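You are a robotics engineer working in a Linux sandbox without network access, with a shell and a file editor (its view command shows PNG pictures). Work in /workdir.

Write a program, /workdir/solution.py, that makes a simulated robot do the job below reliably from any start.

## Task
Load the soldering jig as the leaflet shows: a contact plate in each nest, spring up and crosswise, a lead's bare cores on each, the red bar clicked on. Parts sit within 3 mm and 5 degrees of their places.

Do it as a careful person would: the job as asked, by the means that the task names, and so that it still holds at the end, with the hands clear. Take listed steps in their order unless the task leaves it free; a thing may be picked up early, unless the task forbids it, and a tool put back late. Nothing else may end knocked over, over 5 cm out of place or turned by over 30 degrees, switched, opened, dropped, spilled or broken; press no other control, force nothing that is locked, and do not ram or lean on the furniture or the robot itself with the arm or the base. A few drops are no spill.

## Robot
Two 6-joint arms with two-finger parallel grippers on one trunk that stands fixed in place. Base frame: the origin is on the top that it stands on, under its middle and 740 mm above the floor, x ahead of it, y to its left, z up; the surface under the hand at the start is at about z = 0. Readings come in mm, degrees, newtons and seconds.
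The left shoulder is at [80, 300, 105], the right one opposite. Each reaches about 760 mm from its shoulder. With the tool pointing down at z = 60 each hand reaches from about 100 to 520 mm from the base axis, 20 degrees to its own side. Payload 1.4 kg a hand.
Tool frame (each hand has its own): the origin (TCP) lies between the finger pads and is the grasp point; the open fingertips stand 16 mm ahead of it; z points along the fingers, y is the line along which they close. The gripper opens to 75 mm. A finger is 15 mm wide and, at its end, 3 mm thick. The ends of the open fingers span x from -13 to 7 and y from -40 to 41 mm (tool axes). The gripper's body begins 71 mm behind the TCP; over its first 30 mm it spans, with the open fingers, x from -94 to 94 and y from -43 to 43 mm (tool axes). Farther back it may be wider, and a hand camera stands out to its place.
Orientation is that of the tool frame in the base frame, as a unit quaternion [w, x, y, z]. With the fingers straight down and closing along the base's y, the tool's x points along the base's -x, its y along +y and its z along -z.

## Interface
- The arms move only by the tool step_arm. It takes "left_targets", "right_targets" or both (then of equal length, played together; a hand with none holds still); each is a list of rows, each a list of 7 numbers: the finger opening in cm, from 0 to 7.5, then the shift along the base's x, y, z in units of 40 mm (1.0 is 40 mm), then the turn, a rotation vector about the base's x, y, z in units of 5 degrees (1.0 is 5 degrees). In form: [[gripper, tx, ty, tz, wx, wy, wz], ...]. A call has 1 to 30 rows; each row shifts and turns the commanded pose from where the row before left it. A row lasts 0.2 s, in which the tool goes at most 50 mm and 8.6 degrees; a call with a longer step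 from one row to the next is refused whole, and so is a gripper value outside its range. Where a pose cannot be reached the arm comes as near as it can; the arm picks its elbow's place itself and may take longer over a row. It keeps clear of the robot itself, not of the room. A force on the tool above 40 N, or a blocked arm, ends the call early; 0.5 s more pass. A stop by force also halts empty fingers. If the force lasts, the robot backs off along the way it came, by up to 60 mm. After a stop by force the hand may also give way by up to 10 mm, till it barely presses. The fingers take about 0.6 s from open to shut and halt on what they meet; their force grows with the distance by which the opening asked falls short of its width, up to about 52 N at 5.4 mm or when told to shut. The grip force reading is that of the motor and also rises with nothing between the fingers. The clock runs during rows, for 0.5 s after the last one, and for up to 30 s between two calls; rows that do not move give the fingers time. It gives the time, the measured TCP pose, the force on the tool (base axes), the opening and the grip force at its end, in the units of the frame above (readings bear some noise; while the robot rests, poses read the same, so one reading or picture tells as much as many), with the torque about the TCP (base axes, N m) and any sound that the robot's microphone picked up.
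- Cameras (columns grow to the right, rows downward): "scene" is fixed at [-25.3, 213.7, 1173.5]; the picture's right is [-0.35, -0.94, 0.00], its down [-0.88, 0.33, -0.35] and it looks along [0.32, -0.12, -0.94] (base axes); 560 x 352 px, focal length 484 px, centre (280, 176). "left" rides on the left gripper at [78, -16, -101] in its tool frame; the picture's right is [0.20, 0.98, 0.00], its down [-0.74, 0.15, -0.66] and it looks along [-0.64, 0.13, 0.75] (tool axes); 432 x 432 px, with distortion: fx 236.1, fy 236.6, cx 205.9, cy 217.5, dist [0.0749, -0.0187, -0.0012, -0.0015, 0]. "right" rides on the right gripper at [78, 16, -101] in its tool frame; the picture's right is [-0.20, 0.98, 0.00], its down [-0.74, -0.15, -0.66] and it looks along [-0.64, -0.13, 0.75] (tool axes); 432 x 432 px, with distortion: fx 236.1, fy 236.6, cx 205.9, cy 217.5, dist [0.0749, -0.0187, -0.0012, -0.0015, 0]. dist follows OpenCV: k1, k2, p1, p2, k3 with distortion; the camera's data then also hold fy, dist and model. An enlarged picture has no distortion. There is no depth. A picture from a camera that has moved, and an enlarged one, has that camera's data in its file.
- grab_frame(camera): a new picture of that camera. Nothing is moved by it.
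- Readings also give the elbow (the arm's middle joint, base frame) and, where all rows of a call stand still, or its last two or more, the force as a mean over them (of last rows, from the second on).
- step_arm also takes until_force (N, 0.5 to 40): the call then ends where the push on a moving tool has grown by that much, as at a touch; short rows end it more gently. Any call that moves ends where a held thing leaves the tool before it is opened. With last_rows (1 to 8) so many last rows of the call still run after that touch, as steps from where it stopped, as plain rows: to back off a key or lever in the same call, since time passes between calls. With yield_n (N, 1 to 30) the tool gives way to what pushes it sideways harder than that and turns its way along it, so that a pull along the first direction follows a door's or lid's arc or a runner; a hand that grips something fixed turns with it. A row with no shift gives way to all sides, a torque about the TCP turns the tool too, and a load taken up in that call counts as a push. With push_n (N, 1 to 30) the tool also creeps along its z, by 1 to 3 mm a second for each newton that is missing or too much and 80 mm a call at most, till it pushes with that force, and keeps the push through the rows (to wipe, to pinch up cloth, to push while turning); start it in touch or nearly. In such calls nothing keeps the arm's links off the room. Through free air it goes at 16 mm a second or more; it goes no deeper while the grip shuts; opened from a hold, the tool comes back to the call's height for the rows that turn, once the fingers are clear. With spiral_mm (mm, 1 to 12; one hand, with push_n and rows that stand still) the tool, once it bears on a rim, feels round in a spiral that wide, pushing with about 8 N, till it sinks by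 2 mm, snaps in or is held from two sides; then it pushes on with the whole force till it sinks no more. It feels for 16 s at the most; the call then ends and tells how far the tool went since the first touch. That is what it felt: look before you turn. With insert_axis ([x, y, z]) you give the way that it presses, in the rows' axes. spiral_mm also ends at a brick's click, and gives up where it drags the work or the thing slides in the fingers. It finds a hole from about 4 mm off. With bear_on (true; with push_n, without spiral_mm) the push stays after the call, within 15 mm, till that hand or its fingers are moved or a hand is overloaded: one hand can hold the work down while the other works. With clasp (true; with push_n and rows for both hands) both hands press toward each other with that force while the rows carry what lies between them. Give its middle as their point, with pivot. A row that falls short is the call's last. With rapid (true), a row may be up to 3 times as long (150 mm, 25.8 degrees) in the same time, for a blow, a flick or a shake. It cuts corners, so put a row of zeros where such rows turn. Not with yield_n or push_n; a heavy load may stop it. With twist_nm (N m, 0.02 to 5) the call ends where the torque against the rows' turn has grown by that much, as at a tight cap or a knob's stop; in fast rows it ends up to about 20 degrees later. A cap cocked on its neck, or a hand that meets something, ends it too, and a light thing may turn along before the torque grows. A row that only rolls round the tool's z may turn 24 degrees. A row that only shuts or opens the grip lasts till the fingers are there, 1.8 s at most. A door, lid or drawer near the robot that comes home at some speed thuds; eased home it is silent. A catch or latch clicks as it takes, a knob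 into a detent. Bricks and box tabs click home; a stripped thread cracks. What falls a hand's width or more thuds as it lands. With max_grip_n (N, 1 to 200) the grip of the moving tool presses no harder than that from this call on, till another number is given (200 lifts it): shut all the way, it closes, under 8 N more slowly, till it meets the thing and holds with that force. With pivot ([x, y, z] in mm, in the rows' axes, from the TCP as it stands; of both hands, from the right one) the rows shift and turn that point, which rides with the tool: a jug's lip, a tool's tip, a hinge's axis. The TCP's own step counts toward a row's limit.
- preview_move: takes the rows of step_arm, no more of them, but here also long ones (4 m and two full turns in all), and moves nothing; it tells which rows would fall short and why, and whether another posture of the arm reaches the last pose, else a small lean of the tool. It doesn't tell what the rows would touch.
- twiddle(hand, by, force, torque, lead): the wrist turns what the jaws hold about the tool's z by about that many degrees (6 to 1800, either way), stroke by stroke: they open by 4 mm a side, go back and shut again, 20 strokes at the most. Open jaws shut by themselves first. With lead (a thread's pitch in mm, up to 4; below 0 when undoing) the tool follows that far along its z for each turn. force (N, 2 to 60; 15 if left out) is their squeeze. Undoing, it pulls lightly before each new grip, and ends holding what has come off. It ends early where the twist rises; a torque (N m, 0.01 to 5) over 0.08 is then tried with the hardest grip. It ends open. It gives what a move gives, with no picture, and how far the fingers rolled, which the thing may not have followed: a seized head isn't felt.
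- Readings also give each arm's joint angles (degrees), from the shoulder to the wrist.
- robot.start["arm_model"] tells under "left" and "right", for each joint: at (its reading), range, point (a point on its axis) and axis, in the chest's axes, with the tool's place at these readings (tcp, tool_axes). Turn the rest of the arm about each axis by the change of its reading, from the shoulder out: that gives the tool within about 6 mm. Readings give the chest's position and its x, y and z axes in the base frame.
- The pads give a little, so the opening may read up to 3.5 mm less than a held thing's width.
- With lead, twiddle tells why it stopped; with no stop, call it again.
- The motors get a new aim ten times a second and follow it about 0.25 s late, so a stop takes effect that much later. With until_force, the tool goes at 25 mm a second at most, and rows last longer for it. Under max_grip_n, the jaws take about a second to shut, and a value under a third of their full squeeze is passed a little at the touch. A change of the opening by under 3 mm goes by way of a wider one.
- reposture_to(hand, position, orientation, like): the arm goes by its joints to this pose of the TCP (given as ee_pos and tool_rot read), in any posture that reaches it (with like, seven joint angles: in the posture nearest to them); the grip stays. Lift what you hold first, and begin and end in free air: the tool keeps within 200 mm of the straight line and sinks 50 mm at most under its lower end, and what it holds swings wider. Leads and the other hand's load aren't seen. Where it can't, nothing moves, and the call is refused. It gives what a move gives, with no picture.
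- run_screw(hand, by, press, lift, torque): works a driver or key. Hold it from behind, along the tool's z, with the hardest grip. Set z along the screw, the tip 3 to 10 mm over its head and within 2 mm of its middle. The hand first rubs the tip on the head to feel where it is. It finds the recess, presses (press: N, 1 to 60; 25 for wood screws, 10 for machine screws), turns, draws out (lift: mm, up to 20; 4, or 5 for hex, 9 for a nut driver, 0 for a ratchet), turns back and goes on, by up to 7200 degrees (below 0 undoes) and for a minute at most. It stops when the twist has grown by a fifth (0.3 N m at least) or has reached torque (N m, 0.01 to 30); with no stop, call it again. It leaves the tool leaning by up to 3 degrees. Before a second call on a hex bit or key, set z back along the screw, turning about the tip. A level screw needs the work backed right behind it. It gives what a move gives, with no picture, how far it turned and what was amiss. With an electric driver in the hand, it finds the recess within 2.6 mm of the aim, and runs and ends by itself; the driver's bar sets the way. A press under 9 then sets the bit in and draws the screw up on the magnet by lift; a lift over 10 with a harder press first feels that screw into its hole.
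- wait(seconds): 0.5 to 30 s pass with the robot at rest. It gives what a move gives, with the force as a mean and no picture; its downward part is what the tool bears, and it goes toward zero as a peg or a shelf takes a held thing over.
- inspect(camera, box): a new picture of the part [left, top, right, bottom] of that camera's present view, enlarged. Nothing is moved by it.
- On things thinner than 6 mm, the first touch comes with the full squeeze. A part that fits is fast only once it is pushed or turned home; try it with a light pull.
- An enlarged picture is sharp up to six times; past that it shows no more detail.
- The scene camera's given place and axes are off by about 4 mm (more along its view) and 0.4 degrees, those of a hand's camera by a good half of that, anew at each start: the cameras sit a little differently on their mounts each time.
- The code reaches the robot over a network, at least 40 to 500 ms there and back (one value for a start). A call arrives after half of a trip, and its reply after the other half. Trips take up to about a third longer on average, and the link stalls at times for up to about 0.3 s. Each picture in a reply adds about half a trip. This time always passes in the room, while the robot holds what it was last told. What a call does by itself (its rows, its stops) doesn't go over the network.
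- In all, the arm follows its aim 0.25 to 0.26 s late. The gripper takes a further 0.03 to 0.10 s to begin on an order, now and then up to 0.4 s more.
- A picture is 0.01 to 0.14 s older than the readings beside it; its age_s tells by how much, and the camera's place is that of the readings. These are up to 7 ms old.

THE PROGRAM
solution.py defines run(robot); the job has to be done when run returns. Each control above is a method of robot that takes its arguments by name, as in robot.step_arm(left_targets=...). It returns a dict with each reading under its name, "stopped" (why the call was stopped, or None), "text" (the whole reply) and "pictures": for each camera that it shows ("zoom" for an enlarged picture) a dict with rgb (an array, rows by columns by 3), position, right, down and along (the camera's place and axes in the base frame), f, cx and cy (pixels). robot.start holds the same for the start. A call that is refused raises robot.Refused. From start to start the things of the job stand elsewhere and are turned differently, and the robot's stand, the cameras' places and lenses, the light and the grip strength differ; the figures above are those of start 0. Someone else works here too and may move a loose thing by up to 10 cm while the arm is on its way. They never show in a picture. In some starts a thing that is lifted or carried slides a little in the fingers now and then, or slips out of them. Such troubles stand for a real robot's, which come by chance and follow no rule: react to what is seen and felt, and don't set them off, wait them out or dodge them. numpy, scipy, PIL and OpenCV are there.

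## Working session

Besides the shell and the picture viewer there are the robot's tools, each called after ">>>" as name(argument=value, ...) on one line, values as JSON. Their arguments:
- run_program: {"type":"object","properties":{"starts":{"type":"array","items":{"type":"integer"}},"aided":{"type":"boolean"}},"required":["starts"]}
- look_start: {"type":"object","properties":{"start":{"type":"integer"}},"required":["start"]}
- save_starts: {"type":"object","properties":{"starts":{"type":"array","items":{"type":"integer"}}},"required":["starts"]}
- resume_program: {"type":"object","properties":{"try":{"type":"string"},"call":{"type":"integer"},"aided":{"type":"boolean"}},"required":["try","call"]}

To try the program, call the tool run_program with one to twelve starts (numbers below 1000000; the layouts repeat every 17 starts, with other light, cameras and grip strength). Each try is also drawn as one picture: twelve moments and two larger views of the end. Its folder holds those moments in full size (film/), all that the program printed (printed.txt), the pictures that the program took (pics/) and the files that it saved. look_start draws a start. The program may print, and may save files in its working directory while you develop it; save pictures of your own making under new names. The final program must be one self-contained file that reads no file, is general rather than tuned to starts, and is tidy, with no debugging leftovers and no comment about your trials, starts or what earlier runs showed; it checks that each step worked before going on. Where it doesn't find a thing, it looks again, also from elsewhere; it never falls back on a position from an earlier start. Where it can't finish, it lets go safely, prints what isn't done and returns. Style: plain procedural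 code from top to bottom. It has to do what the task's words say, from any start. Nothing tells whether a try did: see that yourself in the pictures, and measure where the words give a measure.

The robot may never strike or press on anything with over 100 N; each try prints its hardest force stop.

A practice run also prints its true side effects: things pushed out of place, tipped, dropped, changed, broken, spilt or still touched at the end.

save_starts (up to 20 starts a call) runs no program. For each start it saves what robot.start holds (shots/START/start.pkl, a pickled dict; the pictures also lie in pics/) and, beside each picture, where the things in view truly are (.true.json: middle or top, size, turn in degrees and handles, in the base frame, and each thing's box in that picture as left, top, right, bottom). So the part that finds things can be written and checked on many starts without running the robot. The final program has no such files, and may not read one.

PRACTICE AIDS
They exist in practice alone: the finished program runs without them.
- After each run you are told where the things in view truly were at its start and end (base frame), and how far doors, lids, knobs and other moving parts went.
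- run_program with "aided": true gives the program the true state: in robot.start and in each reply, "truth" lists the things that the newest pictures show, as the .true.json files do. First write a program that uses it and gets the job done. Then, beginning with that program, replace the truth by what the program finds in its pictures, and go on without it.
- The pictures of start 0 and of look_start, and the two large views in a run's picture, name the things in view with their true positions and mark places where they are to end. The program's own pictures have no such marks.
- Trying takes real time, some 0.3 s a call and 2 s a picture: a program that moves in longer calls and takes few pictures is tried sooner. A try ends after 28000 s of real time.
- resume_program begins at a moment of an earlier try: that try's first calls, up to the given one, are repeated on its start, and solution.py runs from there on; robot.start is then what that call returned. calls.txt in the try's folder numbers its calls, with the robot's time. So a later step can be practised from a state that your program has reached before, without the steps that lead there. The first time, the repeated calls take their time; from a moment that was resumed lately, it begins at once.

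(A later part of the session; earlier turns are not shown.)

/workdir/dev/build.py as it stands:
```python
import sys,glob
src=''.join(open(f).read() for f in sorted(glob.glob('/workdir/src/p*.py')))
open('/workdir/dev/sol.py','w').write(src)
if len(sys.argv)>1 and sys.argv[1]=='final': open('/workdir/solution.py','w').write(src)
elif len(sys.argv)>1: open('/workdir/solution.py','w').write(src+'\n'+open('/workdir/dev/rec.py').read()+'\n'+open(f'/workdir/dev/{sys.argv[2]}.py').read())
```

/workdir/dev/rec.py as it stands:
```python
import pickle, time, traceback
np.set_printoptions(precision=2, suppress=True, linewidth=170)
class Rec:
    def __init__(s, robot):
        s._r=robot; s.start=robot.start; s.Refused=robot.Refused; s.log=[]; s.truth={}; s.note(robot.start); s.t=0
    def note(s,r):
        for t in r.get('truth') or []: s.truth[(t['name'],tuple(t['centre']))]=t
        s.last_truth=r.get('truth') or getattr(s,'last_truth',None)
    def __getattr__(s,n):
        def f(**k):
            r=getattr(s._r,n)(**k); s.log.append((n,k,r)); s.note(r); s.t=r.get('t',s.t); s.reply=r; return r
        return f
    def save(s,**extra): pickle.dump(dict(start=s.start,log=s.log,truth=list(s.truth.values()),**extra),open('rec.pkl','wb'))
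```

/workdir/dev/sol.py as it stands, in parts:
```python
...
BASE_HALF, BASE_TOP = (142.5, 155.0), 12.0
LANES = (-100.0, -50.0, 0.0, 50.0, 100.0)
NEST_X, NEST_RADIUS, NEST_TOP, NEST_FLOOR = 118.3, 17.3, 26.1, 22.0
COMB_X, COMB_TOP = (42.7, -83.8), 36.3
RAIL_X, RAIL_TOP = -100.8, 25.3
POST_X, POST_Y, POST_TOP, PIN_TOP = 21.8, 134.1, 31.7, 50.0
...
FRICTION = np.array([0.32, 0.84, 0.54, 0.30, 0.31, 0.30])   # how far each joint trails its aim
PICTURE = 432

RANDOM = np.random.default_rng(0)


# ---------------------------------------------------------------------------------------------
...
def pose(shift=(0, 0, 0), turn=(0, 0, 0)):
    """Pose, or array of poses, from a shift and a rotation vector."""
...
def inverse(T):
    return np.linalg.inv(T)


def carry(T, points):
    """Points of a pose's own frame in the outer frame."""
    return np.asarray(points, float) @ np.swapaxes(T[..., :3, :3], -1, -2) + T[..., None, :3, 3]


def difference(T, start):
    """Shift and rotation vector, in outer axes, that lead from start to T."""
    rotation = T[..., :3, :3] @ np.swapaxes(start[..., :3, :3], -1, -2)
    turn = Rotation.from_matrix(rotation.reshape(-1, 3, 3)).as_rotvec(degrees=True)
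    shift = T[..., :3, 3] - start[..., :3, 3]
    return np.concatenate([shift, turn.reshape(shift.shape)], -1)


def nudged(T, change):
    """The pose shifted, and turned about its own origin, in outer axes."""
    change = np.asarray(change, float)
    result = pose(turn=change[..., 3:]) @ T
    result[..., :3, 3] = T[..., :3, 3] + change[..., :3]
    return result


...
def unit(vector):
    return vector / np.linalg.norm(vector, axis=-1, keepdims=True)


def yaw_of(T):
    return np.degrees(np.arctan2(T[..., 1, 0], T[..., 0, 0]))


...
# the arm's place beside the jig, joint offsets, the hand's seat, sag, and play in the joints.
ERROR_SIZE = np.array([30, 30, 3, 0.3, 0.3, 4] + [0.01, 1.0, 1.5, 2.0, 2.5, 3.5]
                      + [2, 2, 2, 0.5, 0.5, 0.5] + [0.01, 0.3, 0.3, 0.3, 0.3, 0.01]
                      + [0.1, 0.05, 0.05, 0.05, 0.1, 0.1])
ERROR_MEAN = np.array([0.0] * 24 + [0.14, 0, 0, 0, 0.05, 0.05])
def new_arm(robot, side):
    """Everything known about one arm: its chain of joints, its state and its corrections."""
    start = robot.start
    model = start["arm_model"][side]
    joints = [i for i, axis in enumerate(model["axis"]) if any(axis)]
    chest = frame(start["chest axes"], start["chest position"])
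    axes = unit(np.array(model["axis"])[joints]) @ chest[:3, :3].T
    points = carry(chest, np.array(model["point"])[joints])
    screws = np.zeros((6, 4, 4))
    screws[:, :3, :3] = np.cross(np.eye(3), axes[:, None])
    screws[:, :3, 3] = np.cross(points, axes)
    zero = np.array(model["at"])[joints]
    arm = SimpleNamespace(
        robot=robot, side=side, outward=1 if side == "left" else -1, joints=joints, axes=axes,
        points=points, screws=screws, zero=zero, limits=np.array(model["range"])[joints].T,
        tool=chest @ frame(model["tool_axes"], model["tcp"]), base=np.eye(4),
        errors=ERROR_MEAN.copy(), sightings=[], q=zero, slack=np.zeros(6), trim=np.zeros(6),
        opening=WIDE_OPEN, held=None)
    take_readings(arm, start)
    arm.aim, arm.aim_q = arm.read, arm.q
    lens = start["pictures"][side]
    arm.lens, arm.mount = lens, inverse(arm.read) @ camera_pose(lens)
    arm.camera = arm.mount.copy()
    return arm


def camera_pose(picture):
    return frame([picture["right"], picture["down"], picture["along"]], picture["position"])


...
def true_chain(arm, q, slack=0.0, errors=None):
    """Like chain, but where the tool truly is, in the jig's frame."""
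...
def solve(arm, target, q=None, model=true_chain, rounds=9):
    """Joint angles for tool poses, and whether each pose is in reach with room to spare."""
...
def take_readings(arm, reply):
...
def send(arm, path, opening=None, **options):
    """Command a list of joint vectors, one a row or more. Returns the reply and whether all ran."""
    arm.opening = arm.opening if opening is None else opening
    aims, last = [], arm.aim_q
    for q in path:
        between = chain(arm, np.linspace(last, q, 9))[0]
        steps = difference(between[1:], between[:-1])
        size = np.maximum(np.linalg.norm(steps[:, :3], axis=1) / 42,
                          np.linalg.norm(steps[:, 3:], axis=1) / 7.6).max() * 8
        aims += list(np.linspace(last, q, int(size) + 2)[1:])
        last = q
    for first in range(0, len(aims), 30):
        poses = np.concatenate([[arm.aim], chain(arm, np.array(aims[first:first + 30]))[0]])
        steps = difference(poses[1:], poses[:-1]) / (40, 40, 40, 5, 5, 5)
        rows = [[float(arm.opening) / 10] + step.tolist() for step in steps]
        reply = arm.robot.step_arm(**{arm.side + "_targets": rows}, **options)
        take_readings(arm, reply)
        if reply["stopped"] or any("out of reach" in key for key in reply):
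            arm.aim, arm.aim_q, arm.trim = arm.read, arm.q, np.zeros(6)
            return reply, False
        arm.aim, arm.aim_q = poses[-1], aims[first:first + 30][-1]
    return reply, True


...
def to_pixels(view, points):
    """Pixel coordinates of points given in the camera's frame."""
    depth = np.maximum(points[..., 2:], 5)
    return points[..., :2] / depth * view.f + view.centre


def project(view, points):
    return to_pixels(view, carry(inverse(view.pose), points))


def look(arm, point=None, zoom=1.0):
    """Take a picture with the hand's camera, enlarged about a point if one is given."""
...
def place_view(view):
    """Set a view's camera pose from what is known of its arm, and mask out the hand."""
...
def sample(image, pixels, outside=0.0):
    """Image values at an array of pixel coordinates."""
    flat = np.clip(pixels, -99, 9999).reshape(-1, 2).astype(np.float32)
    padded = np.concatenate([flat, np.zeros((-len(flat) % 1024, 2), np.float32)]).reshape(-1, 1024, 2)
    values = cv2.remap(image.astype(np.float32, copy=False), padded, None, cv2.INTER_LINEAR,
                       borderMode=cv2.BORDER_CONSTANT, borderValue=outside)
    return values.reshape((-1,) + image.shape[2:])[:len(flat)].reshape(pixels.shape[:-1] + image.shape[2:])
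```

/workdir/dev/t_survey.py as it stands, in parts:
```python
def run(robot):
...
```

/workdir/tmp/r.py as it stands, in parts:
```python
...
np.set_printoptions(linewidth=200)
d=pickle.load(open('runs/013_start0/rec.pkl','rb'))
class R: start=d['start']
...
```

View /workdir/tmp/m.png

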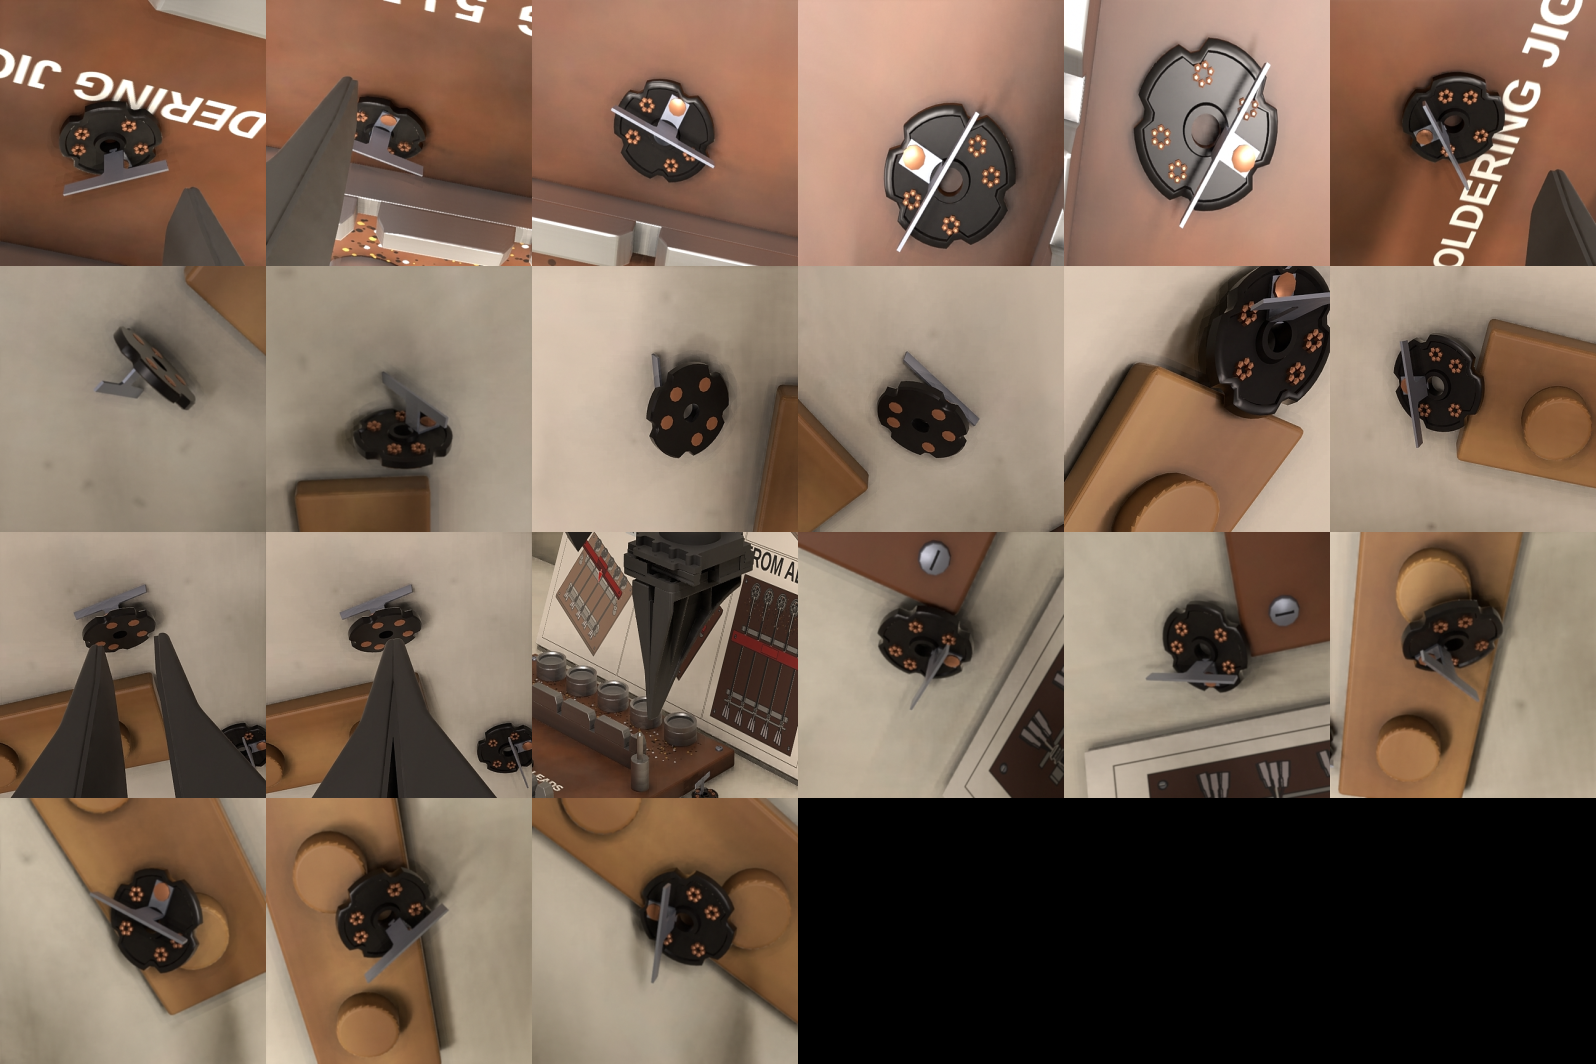

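```bash
cd /workdir
cat > src/p3_fit.py <<'E'


# ---------------------------------------------------------------------------------------------
# Fitting a known shape to pictures
#
# A shape is a function of the camera's place that lists the edges seen from there. A row holds
# a point, the edge's direction, and a mix of log colours that is higher on the edge's left.

BLUE, RED, COPPER, CRIMSON, ANY = np.array([(0, 0, 1), (1, 0, 0), (1, 0, -1), (1, -1, 0), (0, 0, 0)])


def line(start, end, spacing, colour):
    start, end = np.array(start, float), np.array(end, float)
    count = int(np.linalg.norm(end - start) / spacing) + 1
    points = start + (np.arange(count)[:, None] + 0.5) / count * (end - start)
    return np.hstack([points, np.tile(np.r_[unit(end - start), colour], (count, 1))])


def ring(centre, radius, count, colour):
    """A level circle, with the colour higher inside when seen from above."""
    angles = np.arange(count) * 2 * np.pi / count
    outward = np.c_[np.cos(angles), np.sin(angles), 0 * angles]
    return np.hstack([centre + radius * outward, np.cross((0, 0, 1), outward),
                      np.tile(colour, (count, 1))])


def rectangle(x0, x1, y0, y1, z, spacing, colour):
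    corners = [(x0, y0, z), (x1, y0, z), (x1, y1, z), (x0, y1, z)]
    return np.vstack([line(corners[k - 1], corners[k], spacing, colour) for k in range(4)])


def log_colours(view, blur):
    """The picture's log colours, blurred by about so many pixels."""
    level = int(round(2 * np.log2(blur)))
    if level not in view.maps:
        view.maps[level] = cv2.GaussianBlur(np.log(view.rgb.astype(np.float32) + 12), (0, 0),
                                            2 ** (level / 2))
    return view.maps[level]


def profiles(view, shape, T, spread, bins, grain):
    """Edge strength in bins across each visible edge, and how far a nudge of T moves the edge.

    The bins span the spread of the pose, but are no finer than grain (mm) or a pixel allows.
    """
    rows = shape(carry(inverse(T), [view.pose[:3, 3]])[0])
    points = carry(T, rows[:, :3])
    local = carry(inverse(view.pose), points)
    pixels = to_pixels(view, local)
    seen = (sample(view.free, pixels) > 0.99) & (local[:, 2] > 30)
    if seen.sum() < 4:
        return np.zeros((0, 2 * bins + 1)), np.zeros((0, 6))
    rows, points, local, pixels = rows[seen], points[seen], local[seen], pixels[seen]
    along = unit(project(view, points + 0.1 * rows[:, 3:6] @ T[:3, :3].T) - pixels + 1e-9)
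    left = along[:, ::-1] * (1, -1)
    slope = np.c_[left, -(left * local[:, :2]).sum(1) / local[:, 2]] * view.f / local[:, 2:]
    slope = slope @ view.pose[:3, :3].T
    motion = np.hstack([slope, np.radians(np.cross(points - T[:3, 3], slope))])
    reach = 2.5 * np.sqrt(np.percentile(((motion @ spread) * motion).sum(1), 75))
    width = max(0.8, reach / bins, grain * view.f / np.median(local[:, 2]))
    places = pixels[:, None] + left[:, None] * width * np.arange(-bins - 0.5, bins + 1)[:, None]
    steps = np.diff(sample(log_colours(view, width), places), axis=1)
    colour = rows[:, None, 6:]
    strength = np.where(colour.any(-1), (steps * colour).sum(-1), np.abs(steps).max(-1))
    free = sample(view.free, places) > 0.99
    return strength * (free[:, 1:] & free[:, :-1]), motion / width


def gather(views, *arguments):
    return [np.vstack(part) for part in zip(*[profiles(view, *arguments) for view in views])]


def search(views, shape, T, spread, grain):
    """Coarse fit: draw poses about T and close in on those whose edges find most support."""
    bins = 24
    for blurs in ((2.5, 2, 1.5, 1), (2, 1.5, 1)):
        strength, motion = gather(views, shape, T, spread, bins, grain)
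        if not len(strength):
            break
        mean = np.zeros(6)
        for blur in blurs:
            support = gaussian_filter1d(np.clip(strength, 0, 0.12), blur, axis=1)
            support[:, [0, -1]] = 0.01
            draws = RANDOM.multivariate_normal(mean, spread, 1200)
            hits = np.clip(np.rint(draws @ motion.T).astype(int) + bins, 0, 2 * bins)
            best = draws[np.argsort(-support[np.arange(len(support)), hits].sum(1))[:36]]
            mean, spread = best.mean(0), 1.3 * np.cov(best.T)
        T, spread = nudged(T, mean), 1.5 * spread
    return T


def refine(views, shape, T, spread, grain, expected=None):
    """Fine fit from T, held near the expected pose by its spread.

    Gives the pose, what the pictures tell of it (an inverse covariance), the count of edges
    in view, and the share of them that were found.
    """
    expected, bins = T if expected is None else expected, 4
    stiffness = np.linalg.inv(spread)
    for coarse in (2.5, 1.6, 1, 1):
        strength, motion = gather(views, shape, T, 0 * spread, bins, grain * coarse)
        before, middle, after = strength[:, :-2], strength[:, 1:-1], strength[:, 2:]
        peaks = (middle > before) & (middle >= after) & (middle > 0.025)
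        worth = peaks * np.clip(middle, 0, 0.3) * np.exp(-(np.arange(1 - bins, bins) / 3.5) ** 2)
        pick = np.arange(len(worth)), worth.argmax(1)
        bend = np.minimum(before - 2 * middle + after, -1e-6)[pick]
        offsets = pick[1] + 1 - bins + 0.5 * (before - after)[pick] / bend
        found = peaks[pick]
        offsets, drift, change = offsets * found, difference(T, expected), np.zeros(6)
        for tolerance in (1.5, 1, 0.7, 0.7, 0.7):
            weights = found / (1 + ((offsets - motion @ change) / tolerance) ** 2) ** 2
            told = motion.T @ (motion * weights[:, None])
            change = np.linalg.solve(told + stiffness, motion.T @ (weights * offsets) - stiffness @ drift)
        T = nudged(T, change)
    return SimpleNamespace(pose=T, told=told, edges=len(weights), found=weights,
                           share=weights.sum() / max(len(weights), 1))


def fit(views, shape, T, spread, grain, tries=1):
    """The best of the fine fits from T itself and from some coarse fits."""
    starts = [T] + [search(views, shape, T, spread, grain) for _ in range(tries)]
    return max((refine(views, shape, start, spread, grain, T) for start in starts),
               key=lambda result: result.share * result.edges ** 0.5)


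def spread_of(shift, turn):
    """Covariance of a pose from the sizes of its errors."""
    return np.diag(np.r_[np.broadcast_to(shift, 3), np.broadcast_to(turn, 3)] ** 2.0)
E
cat > src/p4_shapes.py <<'E'


# ---------------------------------------------------------------------------------------------
# Shapes

def comb_teeth():
    """Corners x0, x1, y0, y1 of the tops of the combs' teeth."""
    ends = [-115] + [lane + side for lane in LANES for side in (-6.5, 6.5)] + [115]
    return [(x - 5, x + 5, y0, y1) for x in COMB_X for y0, y1 in zip(ends[::2], ends[1::2])]


JIG_EDGES = np.vstack(
    [rectangle(-BASE_HALF[0], BASE_HALF[0], -BASE_HALF[1], BASE_HALF[1], BASE_TOP, 8, -BLUE),
     rectangle(RAIL_X - 2, RAIL_X + 2, -118, 118, RAIL_TOP, 8, BLUE)]
    + [rectangle(*tooth, COMB_TOP, 5, BLUE) for tooth in comb_teeth()]
    + [ring((NEST_X, lane, NEST_TOP), NEST_RADIUS, 24, BLUE) for lane in LANES]
    + [ring((POST_X, y, POST_TOP), 9, 16, BLUE) for y in (-POST_Y, POST_Y)])


def jig_shape(eye):
    return JIG_EDGES
E
cat > src/p6_find.py <<'E'


# ---------------------------------------------------------------------------------------------
# Finding the jig, and correcting the arms by it

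def map_points(height, cell=CELL):
    """The points of a level map of the table, rows along x and columns along y."""
    x, y = np.meshgrid(*[np.arange(low, high, cell) for low, high in MAP_RANGE], indexing="ij")
    return np.stack([x, y, np.full(x.shape, float(height))], -1).astype(np.float32)


def from_above(views, feature, height, cell=CELL):
    """Map of a picture feature at one height, as a mean over the views, and its weight."""
    points = map_points(height, cell)
    total, weight = np.zeros((2,) + points.shape[:2], np.float32)
    for view in views:
        rays = points - view.pose[:3, 3].astype(np.float32)
        near = (rays[..., :2] ** 2).sum(-1) < (1.7 * rays[..., 2]) ** 2
        local = rays[near] @ view.pose[:3, :3].astype(np.float32)
        pixels = to_pixels(view, local)
        worth = sample(view.free, pixels) * (local[:, 2] > 30) * (rays[near][:, 2] ** 2
                                                                  / (local ** 2).sum(1)) ** 2
        total[near] += worth * sample(feature(view), pixels)
        weight[near] += worth
    return total / (weight + 1e-3), weight


def brownness(view):
    red = log_colours(view, 1) @ CRIMSON.astype(np.float32)
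    return np.clip(red - np.percentile(red[view.free > 0], 15), 0, 0.4)


def rough_jig(views):
    """Pose of the big brown base in the frame that the views are placed in."""
    cell = 5.0
    brown, weight = from_above(views, brownness, BASE_TOP, cell)
    brown = (brown - 0.17) * np.minimum(weight * 20, 1)
    offsets = cell * np.stack(np.mgrid[-48:49, -48:49], -1)
    options = []
    for yaw in range(-24, 25, 4):
        outside = (np.abs(offsets @ pose(turn=(0, 0, yaw))[:2, :2]) - BASE_HALF).max(-1)
        template = np.select([outside < -30, outside < 0, outside < 25], [0.3, 1.0, -1.0], 0.0)
        score = cv2.filter2D(brown, -1, template / template.clip(0).sum(), borderType=cv2.BORDER_CONSTANT)
        place = map_points(0, cell)[np.unravel_index(score.argmax(), score.shape)]
        options.append((score.max(), pose(place, (0, 0, yaw))))
    return max(options, key=lambda option: option[0])


def jig_as_seen(arm, view, errors):
    """The nudge by which the jig would seem displaced in a view, were these the arm's errors."""
    truly = true_chain(arm, np.broadcast_to(view.q, errors.shape[:-1] + (6,)), view.slack, errors)[0]
    return difference(view.pose @ inverse(truly @ arm.camera), np.eye(4))


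def sensitivity(arm, view):
    """How the jig seems displaced in a view: now, and for each unit of each error's size."""
    trials = arm.errors + np.vstack([np.zeros(len(ERROR_SIZE)), 0.1 * np.diag(ERROR_SIZE)])
    seen = jig_as_seen(arm, view, trials)
    return seen[0], (seen[1:] - seen[0]).T / 0.1


def wobble(view, shift, turn):
    """Spread of the jig's seeming pose that comes of a small unknown shift and turn of the hand."""
    lever = np.eye(6)
    lever[:3, 3:] = np.radians(np.cross(np.eye(3), view.pose[:3, 3] + 100 * view.pose[:3, 2]))
    return lever @ spread_of(shift, turn) @ lever.T


def learn_errors(arm):
    """Fit the arm's errors to all its sightings of the jig."""
    for _ in range(3):
        normal, pull = np.eye(len(ERROR_SIZE)), (ERROR_MEAN - arm.errors) / ERROR_SIZE
        for view, doubt in arm.sightings:
            miss, slope = sensitivity(arm, view)
            trust = np.linalg.inv(doubt)
            trust /= 1 + miss @ trust @ miss / 60 * (len(arm.sightings) > 4)
            normal += slope.T @ trust @ slope
            pull -= slope.T @ trust @ miss
        arm.doubt = np.linalg.inv(normal)
        arm.errors = arm.errors + ERROR_SIZE * (arm.doubt @ pull)


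def sight_jig(view):
    """Fit the jig in a view and learn from it. Returns whether it was recognised."""
    arm = view.arm
    place_view(view)
    slope = sensitivity(arm, view)[1]
    spread = slope @ arm.doubt @ slope.T + wobble(view, 1.0, 0.2)
    result = fit([view], jig_shape, np.eye(4), spread, 0.4, tries=1 if len(arm.sightings) > 2 else 5)
    if result.edges < 120 or result.share < 0.45:
        return False
    view.pose = inverse(result.pose) @ view.pose
    doubt = np.linalg.inv(result.told / 2 + 1e-3 * np.eye(6)) + wobble(view, 0.4, 0.06)
    arm.sightings.append((SimpleNamespace(**vars(view)), doubt))
    learn_errors(arm)
    return True
E
python3 - <<'E'
import re
p='/workdir/src/p1_base.py'; s=open(p).read()
s=s.replace("PICTURE = 432\n","PICTURE = 432\n\n# The part of the table that is mapped, and the size of a map's cell.\nMAP_RANGE, CELL = ((-460, 600), (-760, 760)), 2.0\n")
s=s.replace("ERROR_SIZE = np.array([30, 30, 3, 0.3, 0.3, 4]","ERROR_SIZE = np.array([10, 10, 3, 0.3, 0.3, 2.5]")
s=s.replace("errors=ERROR_MEAN.copy(), sightings=[],","errors=ERROR_MEAN.copy(), doubt=np.eye(len(ERROR_SIZE)), sightings=[],\n       ")
open(p,'w').write(s)
E
cat > dev/off.py <<'E'
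import sys,pickle,glob,time,json; sys.path.insert(0,'/workdir/dev')
import subprocess; subprocess.run(['python3','/workdir/dev/build.py'])
import sol
from sol import *
np.set_printoptions(precision=2,suppress=True,linewidth=170)
def replay(run):
    """arms and views rebuilt from a recording"""
    d=pickle.load(open(f'/workdir/runs/{run}/rec.pkl','rb'))
    class R:
        start=d['start']
        def inspect(s=None,**k): return R.cur
    arms={s:new_arm(R,s) for s in('left','right')}; views=[]
    for i,(n,k,r) in enumerate(d['log']):
        if n=='step_arm': take_readings(arms['left' if 'left_targets' in k else 'right'],r)
        if n=='inspect' and k['camera'] in arms: R.cur=r; v=look(arms[k['camera']]); v.i=i; views.append(v)
    return d,list(arms.values()),views
def draw(v,items=(),sc=1,mask=False,text=None):
    im=cv2.resize(v.rgb[:,:,::-1],None,fx=sc,fy=sc,interpolation=cv2.INTER_CUBIC if sc>=1 else cv2.INTER_AREA).copy()
    if mask:
        for c in cv2.findContours(v.free,cv2.RETR_LIST,cv2.CHAIN_APPROX_NONE)[0]: cv2.polylines(im,[((c+.5)*sc).astype(np.int32)],True,(255,128,0))
    for k,(shape,T) in enumerate(items):
        P=carry(T,shape(carry(inverse(T),[v.pose[:3,3]])[0])[:,:3]); P=P[carry(inverse(v.pose),P)[:,2]>20]
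        for u,w in (project(v,P)+.5)*sc-.5:
            if abs(u)<3000 and abs(w)<3000: cv2.circle(im,(int(round(u*8)),int(round(w*8))),6,[(0,255,0),(0,255,255),(255,255,0),(255,0,255)][k%4],-1,cv2.LINE_AA,3)
    if text: cv2.putText(im,text,(3,14),0,.45,(0,255,255),1)
    return im
def grid(g,cols):
    H=max(i.shape[0] for i in g);W=max(i.shape[1] for i in g)
    g=[cv2.copyMakeBorder(i,0,H-i.shape[0],0,W-i.shape[1],0) for i in g]
    while len(g)%cols: g.append(np.zeros_like(g[0]))
    return np.vstack([np.hstack(g[i:i+cols]) for i in range(0,len(g),cols)])
def show(g,cols=4): cv2.imwrite('/workdir/tmp/m.png',grid(list(g),cols))
E
cat > tmp/a.py <<'E'
import sys; sys.path.insert(0,'/workdir/dev')
from off import *
d,arms,views=replay('013_start0')
t=time.time()
s,T=rough_jig([v for k,v in enumerate(views) if k%11 in(1,2,3)]); print(s,T[:3,3],yaw_of(T),time.time()-t)
for a in arms: a.base=inverse(T)
for v in views: place_view(v)
of=sol.fit
def f(*a,**k):
    r=of(*a,**k); print(r.edges,round(r.share,2),difference(r.pose,a[2]),end=' '); return r
sol.fit=f
g=[]
for a in arms:
    vs=[v for v in views if v.arm is a]
    n=lambda v:(sample(v.free,project(v,JIG_EDGES[:,:3]))>0).sum()
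    for v in sorted(vs,key=lambda v:-n(v)):
        if n(v)<100: continue
        t=time.time(); ok=sight_jig(v); print(ok,round(time.time()-t,2)); g.append(draw(v,[(jig_shape,np.eye(4))],.9,True))
    print(a.errors.reshape(5,6))
    for v,_ in a.sightings: print(difference(v.pose@inverse(a.camera),true_chain(a,v.q,v.slack)[0]))
show(g[:4]+g[-4:])
E
python3 tmp/a.py
```

```text
0.11159005 [370.   0.   0.] 0.0 0.18187379837036133
253 0.6 [ 18.13 -16.52   5.41  -3.78  -3.18   3.38] True 0.33
276 0.63 [-2.29 -1.09 -1.65  0.14  0.47 -0.11] True 0.33
236 0.73 [ 0.94 -1.2   0.2  -0.21 -0.02  0.02] True 0.3
201 0.63 [ 0.5   5.58 -1.92  0.3   0.12 -0.07] True 0.08
105 0.5 [-1.28  2.88 -2.15  0.31  0.17 -0.01] False 0.04
[[ 3.92 -0.53  2.06  0.07  0.02 -0.28]
 [-0.    0.08  0.56  2.45  0.2  -3.23]
 [ 2.51 -1.09 -2.4  -0.26  0.28  0.12]
 [ 0.    0.06  0.16  0.05  0.04  0.  ]
 [ 0.14  0.05 -0.02  0.03  0.05  0.09]]
[-0.12 -0.22 -0.07 -0.03  0.15 -0.04]
[ 0.17  0.26  0.15  0.01 -0.1   0.03]
[-0.13  0.12  0.09 -0.01  0.01 -0.  ]
[ 0.18 -0.38 -0.93 -0.   -0.13  0.05]
323 0.66 [ 2.37 -5.51  3.01 -0.04  0.48  4.25] True 0.38
278 0.53 [-0.04  1.06  0.53 -0.09 -0.12 -0.43] True 0.32
252 0.72 [ 2.35  0.71  1.06  0.23  0.14 -0.04] True 0.3
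201 0.62 [ 0.78 -1.88 -1.19  0.    0.2  -0.08] True 0.08
171 0.61 [-2.04 -3.38 -2.24 -0.27  0.31 -0.06] True 0.08
[[-6.76 -1.73 -1.42 -0.4  -0.68 -0.22]
 [ 0.    0.18  0.46 -1.33 -0.54  3.97]
 [-0.32  2.88 -0.87 -0.02 -0.02 -0.07]
 [ 0.    0.18  0.08  0.07  0.01  0.  ]
 [ 0.04  0.04  0.01  0.   -0.01  0.09]]
[-0.14 -0.03  0.23 -0.03 -0.08 -0.06]
[-0.21 -0.55  0.12  0.13  0.01  0.15]
[-0.07 -0.07 -0.41 -0.08  0.02 -0.03]
[ 0.55  0.09 -1.16 -0.15 -0.17  0.04]
[ 1.15  1.47 -1.07 -0.09 -0.03  0.04]
```

View /workdir/tmp/m.png

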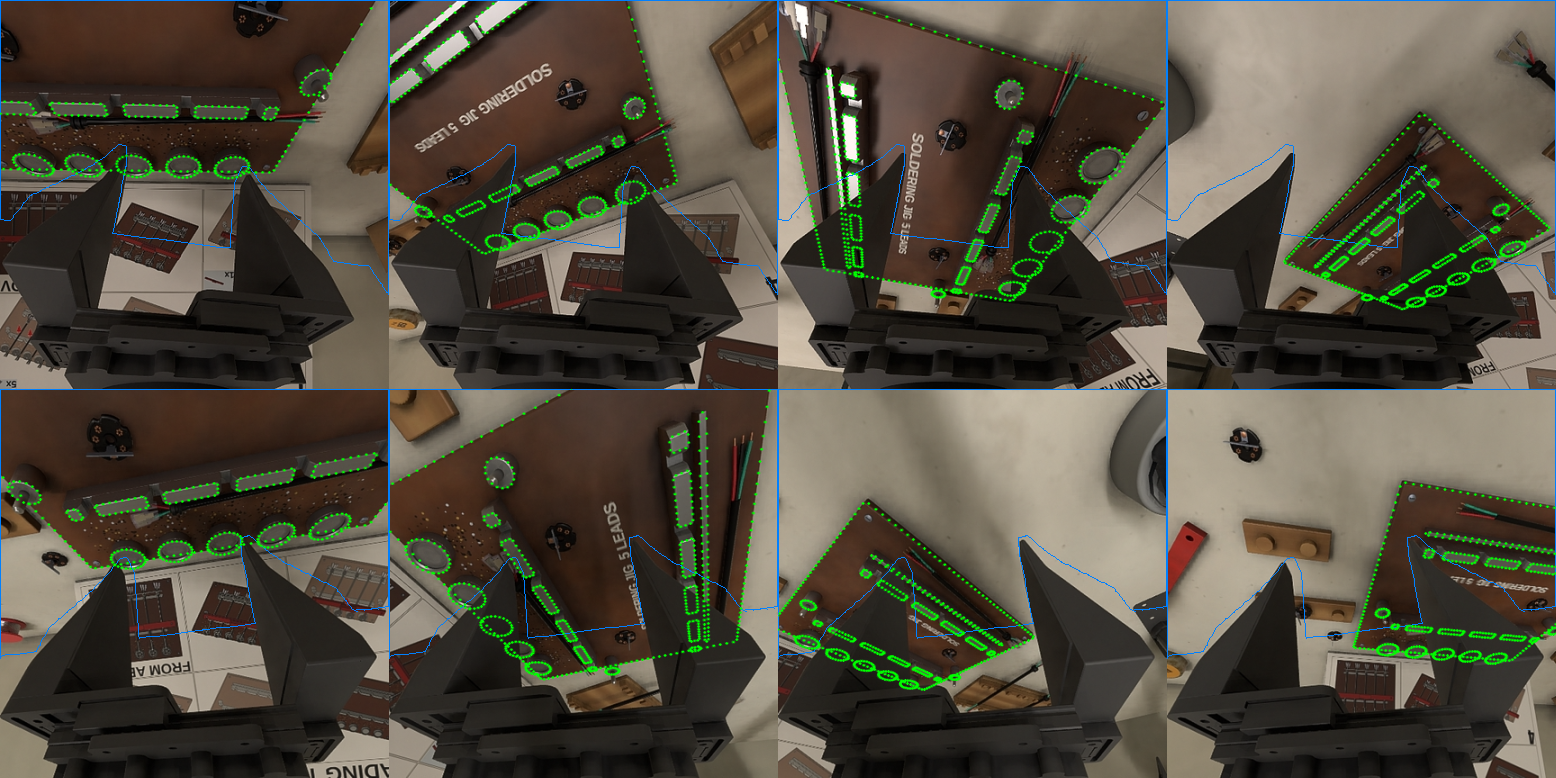

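```bash
cd /workdir && cat > tmp/a.py <<'E'
import sys; sys.path.insert(0,'/workdir/dev')
from off import *
d,arms,views=replay('013_start0')
L=pickle.load(open('runs/012_start15/log.pkl','rb'))
print(type(L),len(L))
for e in (L if isinstance(L,list) else L['log']):
    try:
        print({k:(v if not hasattr(v,'shape') or v.size<4 else '..') for k,v in e.items() if k not in('pic','r','reply')} if isinstance(e,dict) else [type(x) for x in e])
    except Exception as x: print(x)
    break
for f in sorted(glob.glob('runs/012_start15/pics/*.json')):
    if 'true' in f: continue
    j=json.load(open(f)); print(f[-14:],round(j['f']),round(j['cx']),round(j['cy']))
g=[]
for a in arms:
    vs=[v for v in views if v.arm is a]
    im=np.max([v.rgb for v in vs],0); im=(255*(im/255.)**.6).astype(np.uint8)
    v=vs[0]; v.rgb=im; im=draw(v,sc=1.8)
    for k in range(0,432,50): cv2.putText(im,str(k),(int(k*1.8),12),0,.4,(255,0,0)); cv2.putText(im,str(k),(0,int(k*1.8)),0,.4,(255,0,0)); cv2.line(im,(int(k*1.8),0),(int(k*1.8),800),(255,200,100),1);cv2.line(im,(0,int(k*1.8)),(800,int(k*1.8)),(255,200,100),1)
    g.append(im); print(v.f,v.centre,a.mount[:3,3])
show(g,2)
E
python3 tmp/a.py
```

```text
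<class 'dict'> 2
{'tag': 'finger', 'cam': 'left', 'read': {'stopped': None, 't': 7.8, 'left_ee_pos': [149.9, 558.7, 129.9], 'left_tool_rot': [0.002, -0.638, 0.77, 0.004], 'left_force': [0.4, -2.0, -1.7], 'left_mean force': [-0.46, -1.62, -0.9], 'left_wrist_torque': [0.01, 0.0, -0.02], 'left_width': 74.8, 'left_gripper_force': 0.0, 'left_joint angles': [-71.9, 9.6, 0.0, 93.0, 77.1, 90.2, 7.3], 'left_elbow': [80.5, 363.0, 369.5], 'right_ee_pos': [250.4, -451.6, 131.7], 'right_tool_rot': [-0.005, 0.26, 0.966, 0.0], 'right_force': [1.0, 0.1, 0.9], 'right_mean force': [1.49, -0.76, 0.64], 'right_wrist_torque': [-0.03, -0.03, -0.04], 'right_width': 75.1, 'right_gripper_force': 0.1, 'right_joint angles': [-37.1, 3.7, 0.0, 99.4, 77.4, 90.2, -7.0], 'right_elbow': [88.0, -321.1, 366.3], "left joints allow a turn about the tool's z of": [130.0, -110.0], 'chest position': [-0.1, 0.1, 105.1], 'chest axes': [[1.0, 0.0, 0.0], [0.0, 1.0, 0.0], [0.0, 0.0, 1.0]]}, 'truth': None}
/000_left.json 236 206 218
000_right.json 236 206 218
000_scene.json 484 280 176
/005_left.json 236 206 218
/006_zoom.json 517 215 274
009_right.json 236 206 218
/010_zoom.json 517 215 274
/012_left.json 236 206 218
/013_zoom.json 517 215 274
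016_right.json 236 206 218
/017_zoom.json 517 215 274
/019_left.json 236 206 218
/020_zoom.json 1278 215 363
023_right.json 236 206 218
/024_zoom.json 1278 215 363
/029_left.json 236 206 218
/030_zoom.json 1030 370 -78
/034_left.json 236 206 218
/035_zoom.json 1030 370 -82
247.0 [205.2 216.2] [  77.23  -15.45 -100.62]
247.0 [205.2 216.2] [  78.45   16.81 -100.98]
```

View /workdir/tmp/m.png

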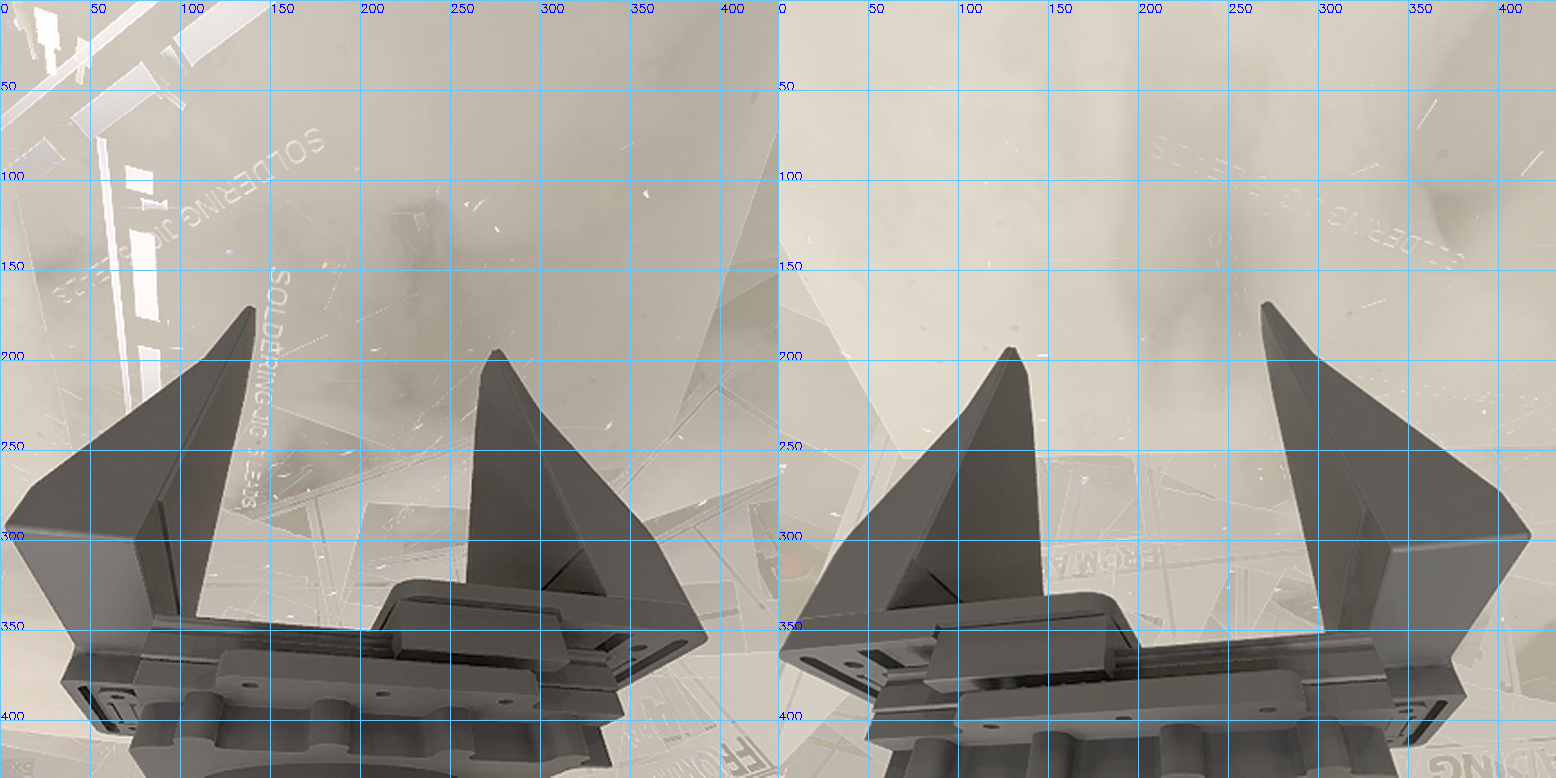

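```bash
cd /workdir && cat > tmp/a.py <<'E'
import sys; sys.path.insert(0,'/workdir/dev')
from off import *
from scipy.optimize import least_squares
V=[]
for s in range(17):
    class R: start=pickle.load(open(f'shots/{s}/start.pkl','rb'))
    for side in('left','right'):
        a=new_arm(R,side); p=a.lens
        K=np.array([[p['f'],0,p['cx']-.5],[0,p['fy'],p['cy']-.5],[0,0,1]]); K2=np.array([[600,0,300],[0,600,300],[0,0,1.]])
        m=cv2.initUndistortRectifyMap(K,np.array(p['dist']),None,K2,(600,600),cv2.CV_32FC1)
        rgb=cv2.remap(p['rgb'],*m,cv2.INTER_CUBIC)
        V.append(SimpleNamespace(arm=a,rgb=rgb,f=600.,centre=np.array([300.,300]),maps={},pose=a.mount.copy(),free=np.ones((600,600),np.uint8),width=a.width,s=s))
pickle.dump([(v.rgb,v.pose,v.width,v.arm.side) for v in V],open('tmp/fing.pkl','wb'))
P0=np.array([6,6,6.5,7, 2.5,5.5,12,25, -4.5,-16,-27,-42.]); Z=np.array([16,0,-15,-36.])
def mk(p,w):
    E=[]
    for sg in(-1,1):
        pts=[(p[3],w/2+p[7],Z[3]),(p[2],w/2+p[6],Z[2]),(p[1],w/2+p[5],Z[1]),(p[0],w/2+p[4],Z[0]),(p[0],w/2,Z[0]),(p[8],w/2,Z[0]),(p[9],w/2,Z[1]),(p[10],w/2,Z[2]),(p[11],w/2,Z[3])]
        pts=np.array(pts)*(1,sg,1)
        for k,(a,b) in enumerate(zip(pts,pts[1:])):
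            t=(np.arange(6)[:,None]+.5)/6
            E.append(np.c_[a+(b-a)*t,np.tile(np.r_[unit(b-a),RED*sg],(6,1))])
    return np.vstack(E)
g=[]
for v in V[:8]:
    E=mk(P0,v.width); g.append(draw(v,[(lambda e:E,np.eye(4))],.66))
show(g)
M=np.array([difference(v.pose,V[k%2].pose) for k,v in enumerate(V)])
for k in(0,1): print(np.mean([v.pose[:3,3] for v in V[k::2]],0),M[k::2].std(0))
print([round(v.width,1) for v in V])
E
python3 tmp/a.py
```

```text
[  78.    -16.14 -100.43] [1.07 0.94 0.19 0.07 0.06 0.03]
[  78.17   16.27 -100.93] [0.41 0.49 0.17 0.07 0.07 0.05]
[74.8, 74.9, 74.9, 75.2, 75.2, 74.9, 74.8, 75.1, 74.9, 74.9, 75.1, 75.0, 74.8, 75.0, 75.0, 75.3, 75.0, 74.8, 75.0, 74.9, 75.3, 74.8, 75.1, 75.0, 75.4, 75.0, 74.9, 75.4, 75.1, 75.1, 74.8, 75.1, 75.0, 75.1]
```

View /workdir/tmp/m.png

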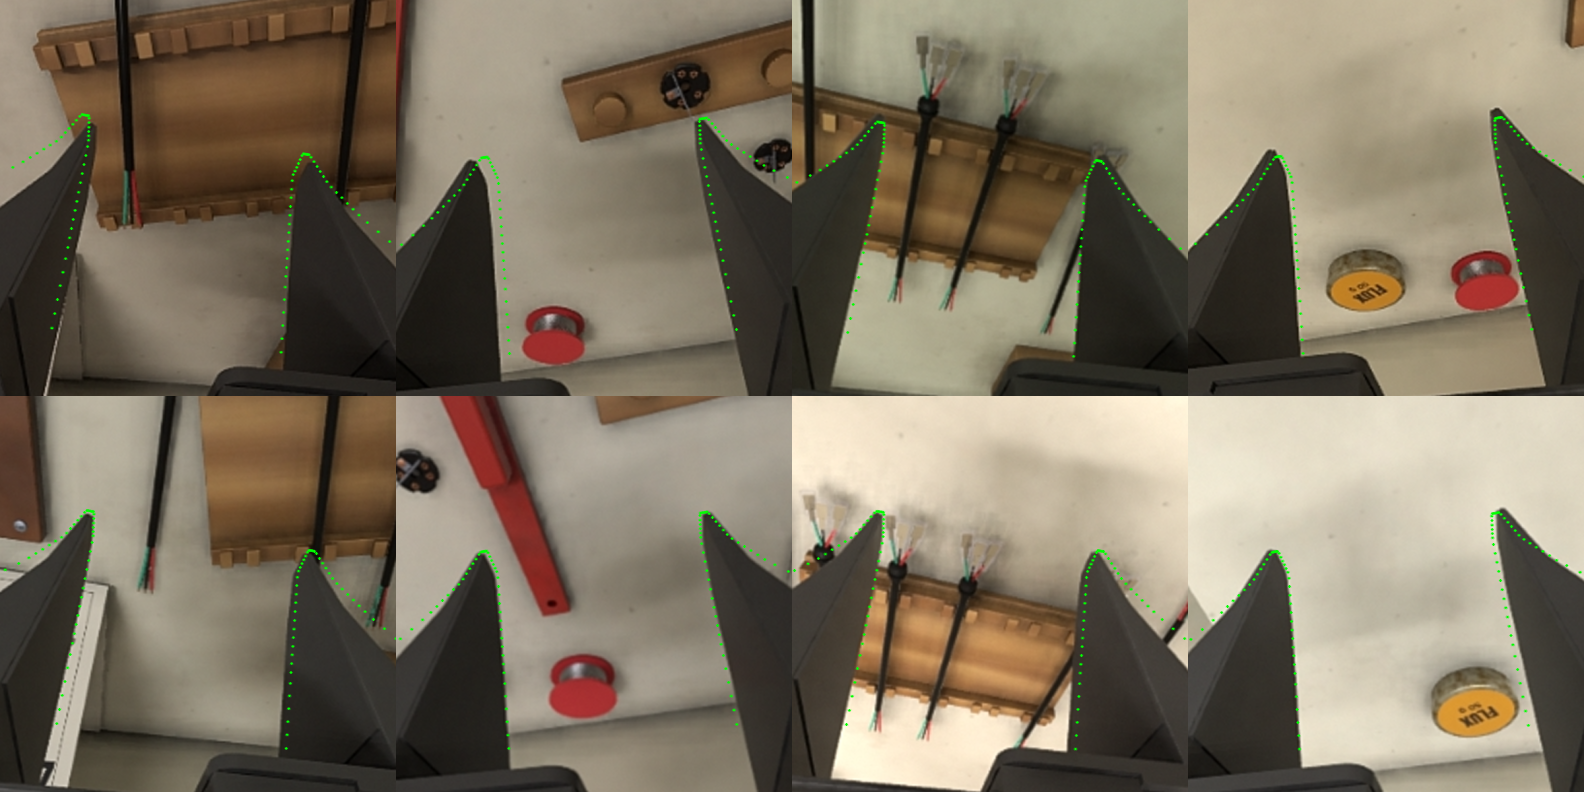

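```bash
cd /workdir && cat > tmp/a.py <<'E'
import sys; sys.path.insert(0,'/workdir/dev')
from off import *
from scipy.optimize import least_squares
d,arms,views=replay('013_start0')
for a in arms:
    M=[]
    for (n,k,r),(n2,k2,r2) in zip(d['log'],d['log'][1:]):
        if n2=='inspect' and k2['camera']==a.side:
            take_readings(a,r); M.append(difference(inverse(a.read)@camera_pose(r2['pictures']['zoom']),a.mount))
    print(np.mean(M,0),np.std(M,0),a.mount[:3,3], list(r2.keys()))
V=[SimpleNamespace(rgb=r,pose=p,width=75.,side=s,f=600.,centre=np.array([300.,300]),maps={},free=np.ones((600,600),np.uint8)) for r,p,w,s in pickle.load(open('tmp/fing.pkl','rb'))]
for v in V: v.pose[:3,3]=(78,-16 if v.side=='left' else 16,-101); v.T=np.eye(4)
P0=np.array([6,6,6.5,7, 2.5,5.,9,20, -4.5,-16,-27,-42.]); Z=np.array([16,0,-15,-36.]); p=P0.copy()
def mk(p,w=75):
    E=[]
    for sg in(-1,1):
        pts=[(p[3],w/2+p[7],Z[3]),(p[2],w/2+p[6],Z[2]),(p[1],w/2+p[5],Z[1]),(p[0],w/2+p[4],Z[0]),(p[0],w/2,Z[0]),(p[8],w/2,Z[0]),(p[9],w/2,Z[1]),(p[10],w/2,Z[2]),(p[11],w/2,Z[3])]
        pts=np.array(pts)*(1,sg,1)
        for k,(a,b) in enumerate(zip(pts,pts[1:])):
            t=(np.arange(8)[:,None]+.5)/8
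            E.append(np.c_[a+(b-a)*t,np.tile(np.r_[unit(b-a),RED*sg],(8,1))])
    return np.vstack(E)
for it in range(6):
    E=mk(p); obs=[]
    for v in V:
        r=fit([v],lambda e:E,np.eye(4),spread_of(2.,.25),.3,2); v.T=r.pose; v.share=r.share
        P=carry(v.T,E[:,:3]); px=project(v,P); al=unit(project(v,P+.1*E[:,3:6])-px); n=al[:,::-1]*(1,-1)
        R=10 if it<3 else 3
        g=(np.diff(sample(log_colours(v,1.4),px[:,None]+n[:,None]*np.arange(-R-1.5,R+2)[:,None]),axis=1)*E[:,None,6:]).sum(-1)
        i=g[:,1:-1].argmax(1)+1; k=np.arange(len(g)); a,b,c=g[k,i-1],g[k,i],g[k,i+1]
        ok=(b>.08)&(b>a)&(b>c)&(sample(v.free,px)>.99); off=i-R-1+.5*(a-c)/np.minimum(a-2*b+c,-1e-6)
        obs.append((px+n*off[:,None],n,ok))
    def res(x):
        E=mk(x[:12]); out=[(x[:12]-P0)/np.r_[1,3,3,3,1,3,3,3,3,3,3,3]]
        for j,(v,(px,n,ok)) in enumerate(zip(V,obs)):
            dd=x[12+6*j:18+6*j]; out+=[((project(v,carry(nudged(np.eye(4),dd),E[:,:3]))-px)*n).sum(1)[ok]/1.5,dd/[1.5,1.5,1.5,.2,.2,.2]]
        return np.concatenate(out)
    if it in(0,1,2,5):
        x=least_squares(res,np.r_[p,np.concatenate([difference(v.T,np.eye(4)) for v in V])],loss='soft_l1',max_nfev=5).x; p=x[:12]
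        D=x[12:].reshape(-1,6); print(p,np.median(abs(res(x)))*1.5,np.mean([v.share for v in V]).round(2))
for k in (0,1): print(D[k::2].mean(0),D[k::2].std(0))
E=mk(p); show([draw(v,[(lambda e:E,v.T)],2)[200:640] for v in V[:2]],1)
E
python3 tmp/a.py
```

```text
[ 0.38  0.05  0.26  0.05 -0.04 -0.06] [0.71 0.57 0.33 0.06 0.11 0.09] [  77.23  -15.45 -100.62] ['stopped', 'text', '1.05 times; it has an f, cx and cy of its own', 'truth', 'pictures']
[-0.06 -0.56  0.18 -0.05 -0.07 -0.08] [0.38 0.65 0.31 0.05 0.07 0.11] [  78.45   16.81 -100.98] ['stopped', 'text', '1.05 times; it has an f, cx and cy of its own', 'truth', 'pictures']
[  6.05   5.83   7.1    8.78   2.8    4.79   8.64  21.3   -4.47 -16.14 -26.82 -42.07] 1.1908640471672753 0.07
[  6.26   5.88   8.26   9.61   2.16   4.35   8.99  21.83  -4.8  -16.15 -26.99 -42.21] 1.1653405368643026 0.07
[  6.16   6.04   9.2   10.88   2.54   3.95   9.04  22.81  -4.98 -16.15 -26.88 -42.41] 1.380449460100554 0.08
[  6.49   7.75   9.27  11.1    2.6    2.74   8.96  21.57  -5.64 -19.51 -28.07 -42.86] 0.4363957106856393 0.08
[ 0.64 -0.22 -0.1  -0.04  0.    0.01] [3.31 7.25 2.07 0.15 0.02 0.06]
[ 0.13 -1.87 -0.04  0.   -0.   -0.  ] [1.78 2.42 0.61 0.02 0.03 0.03]
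```

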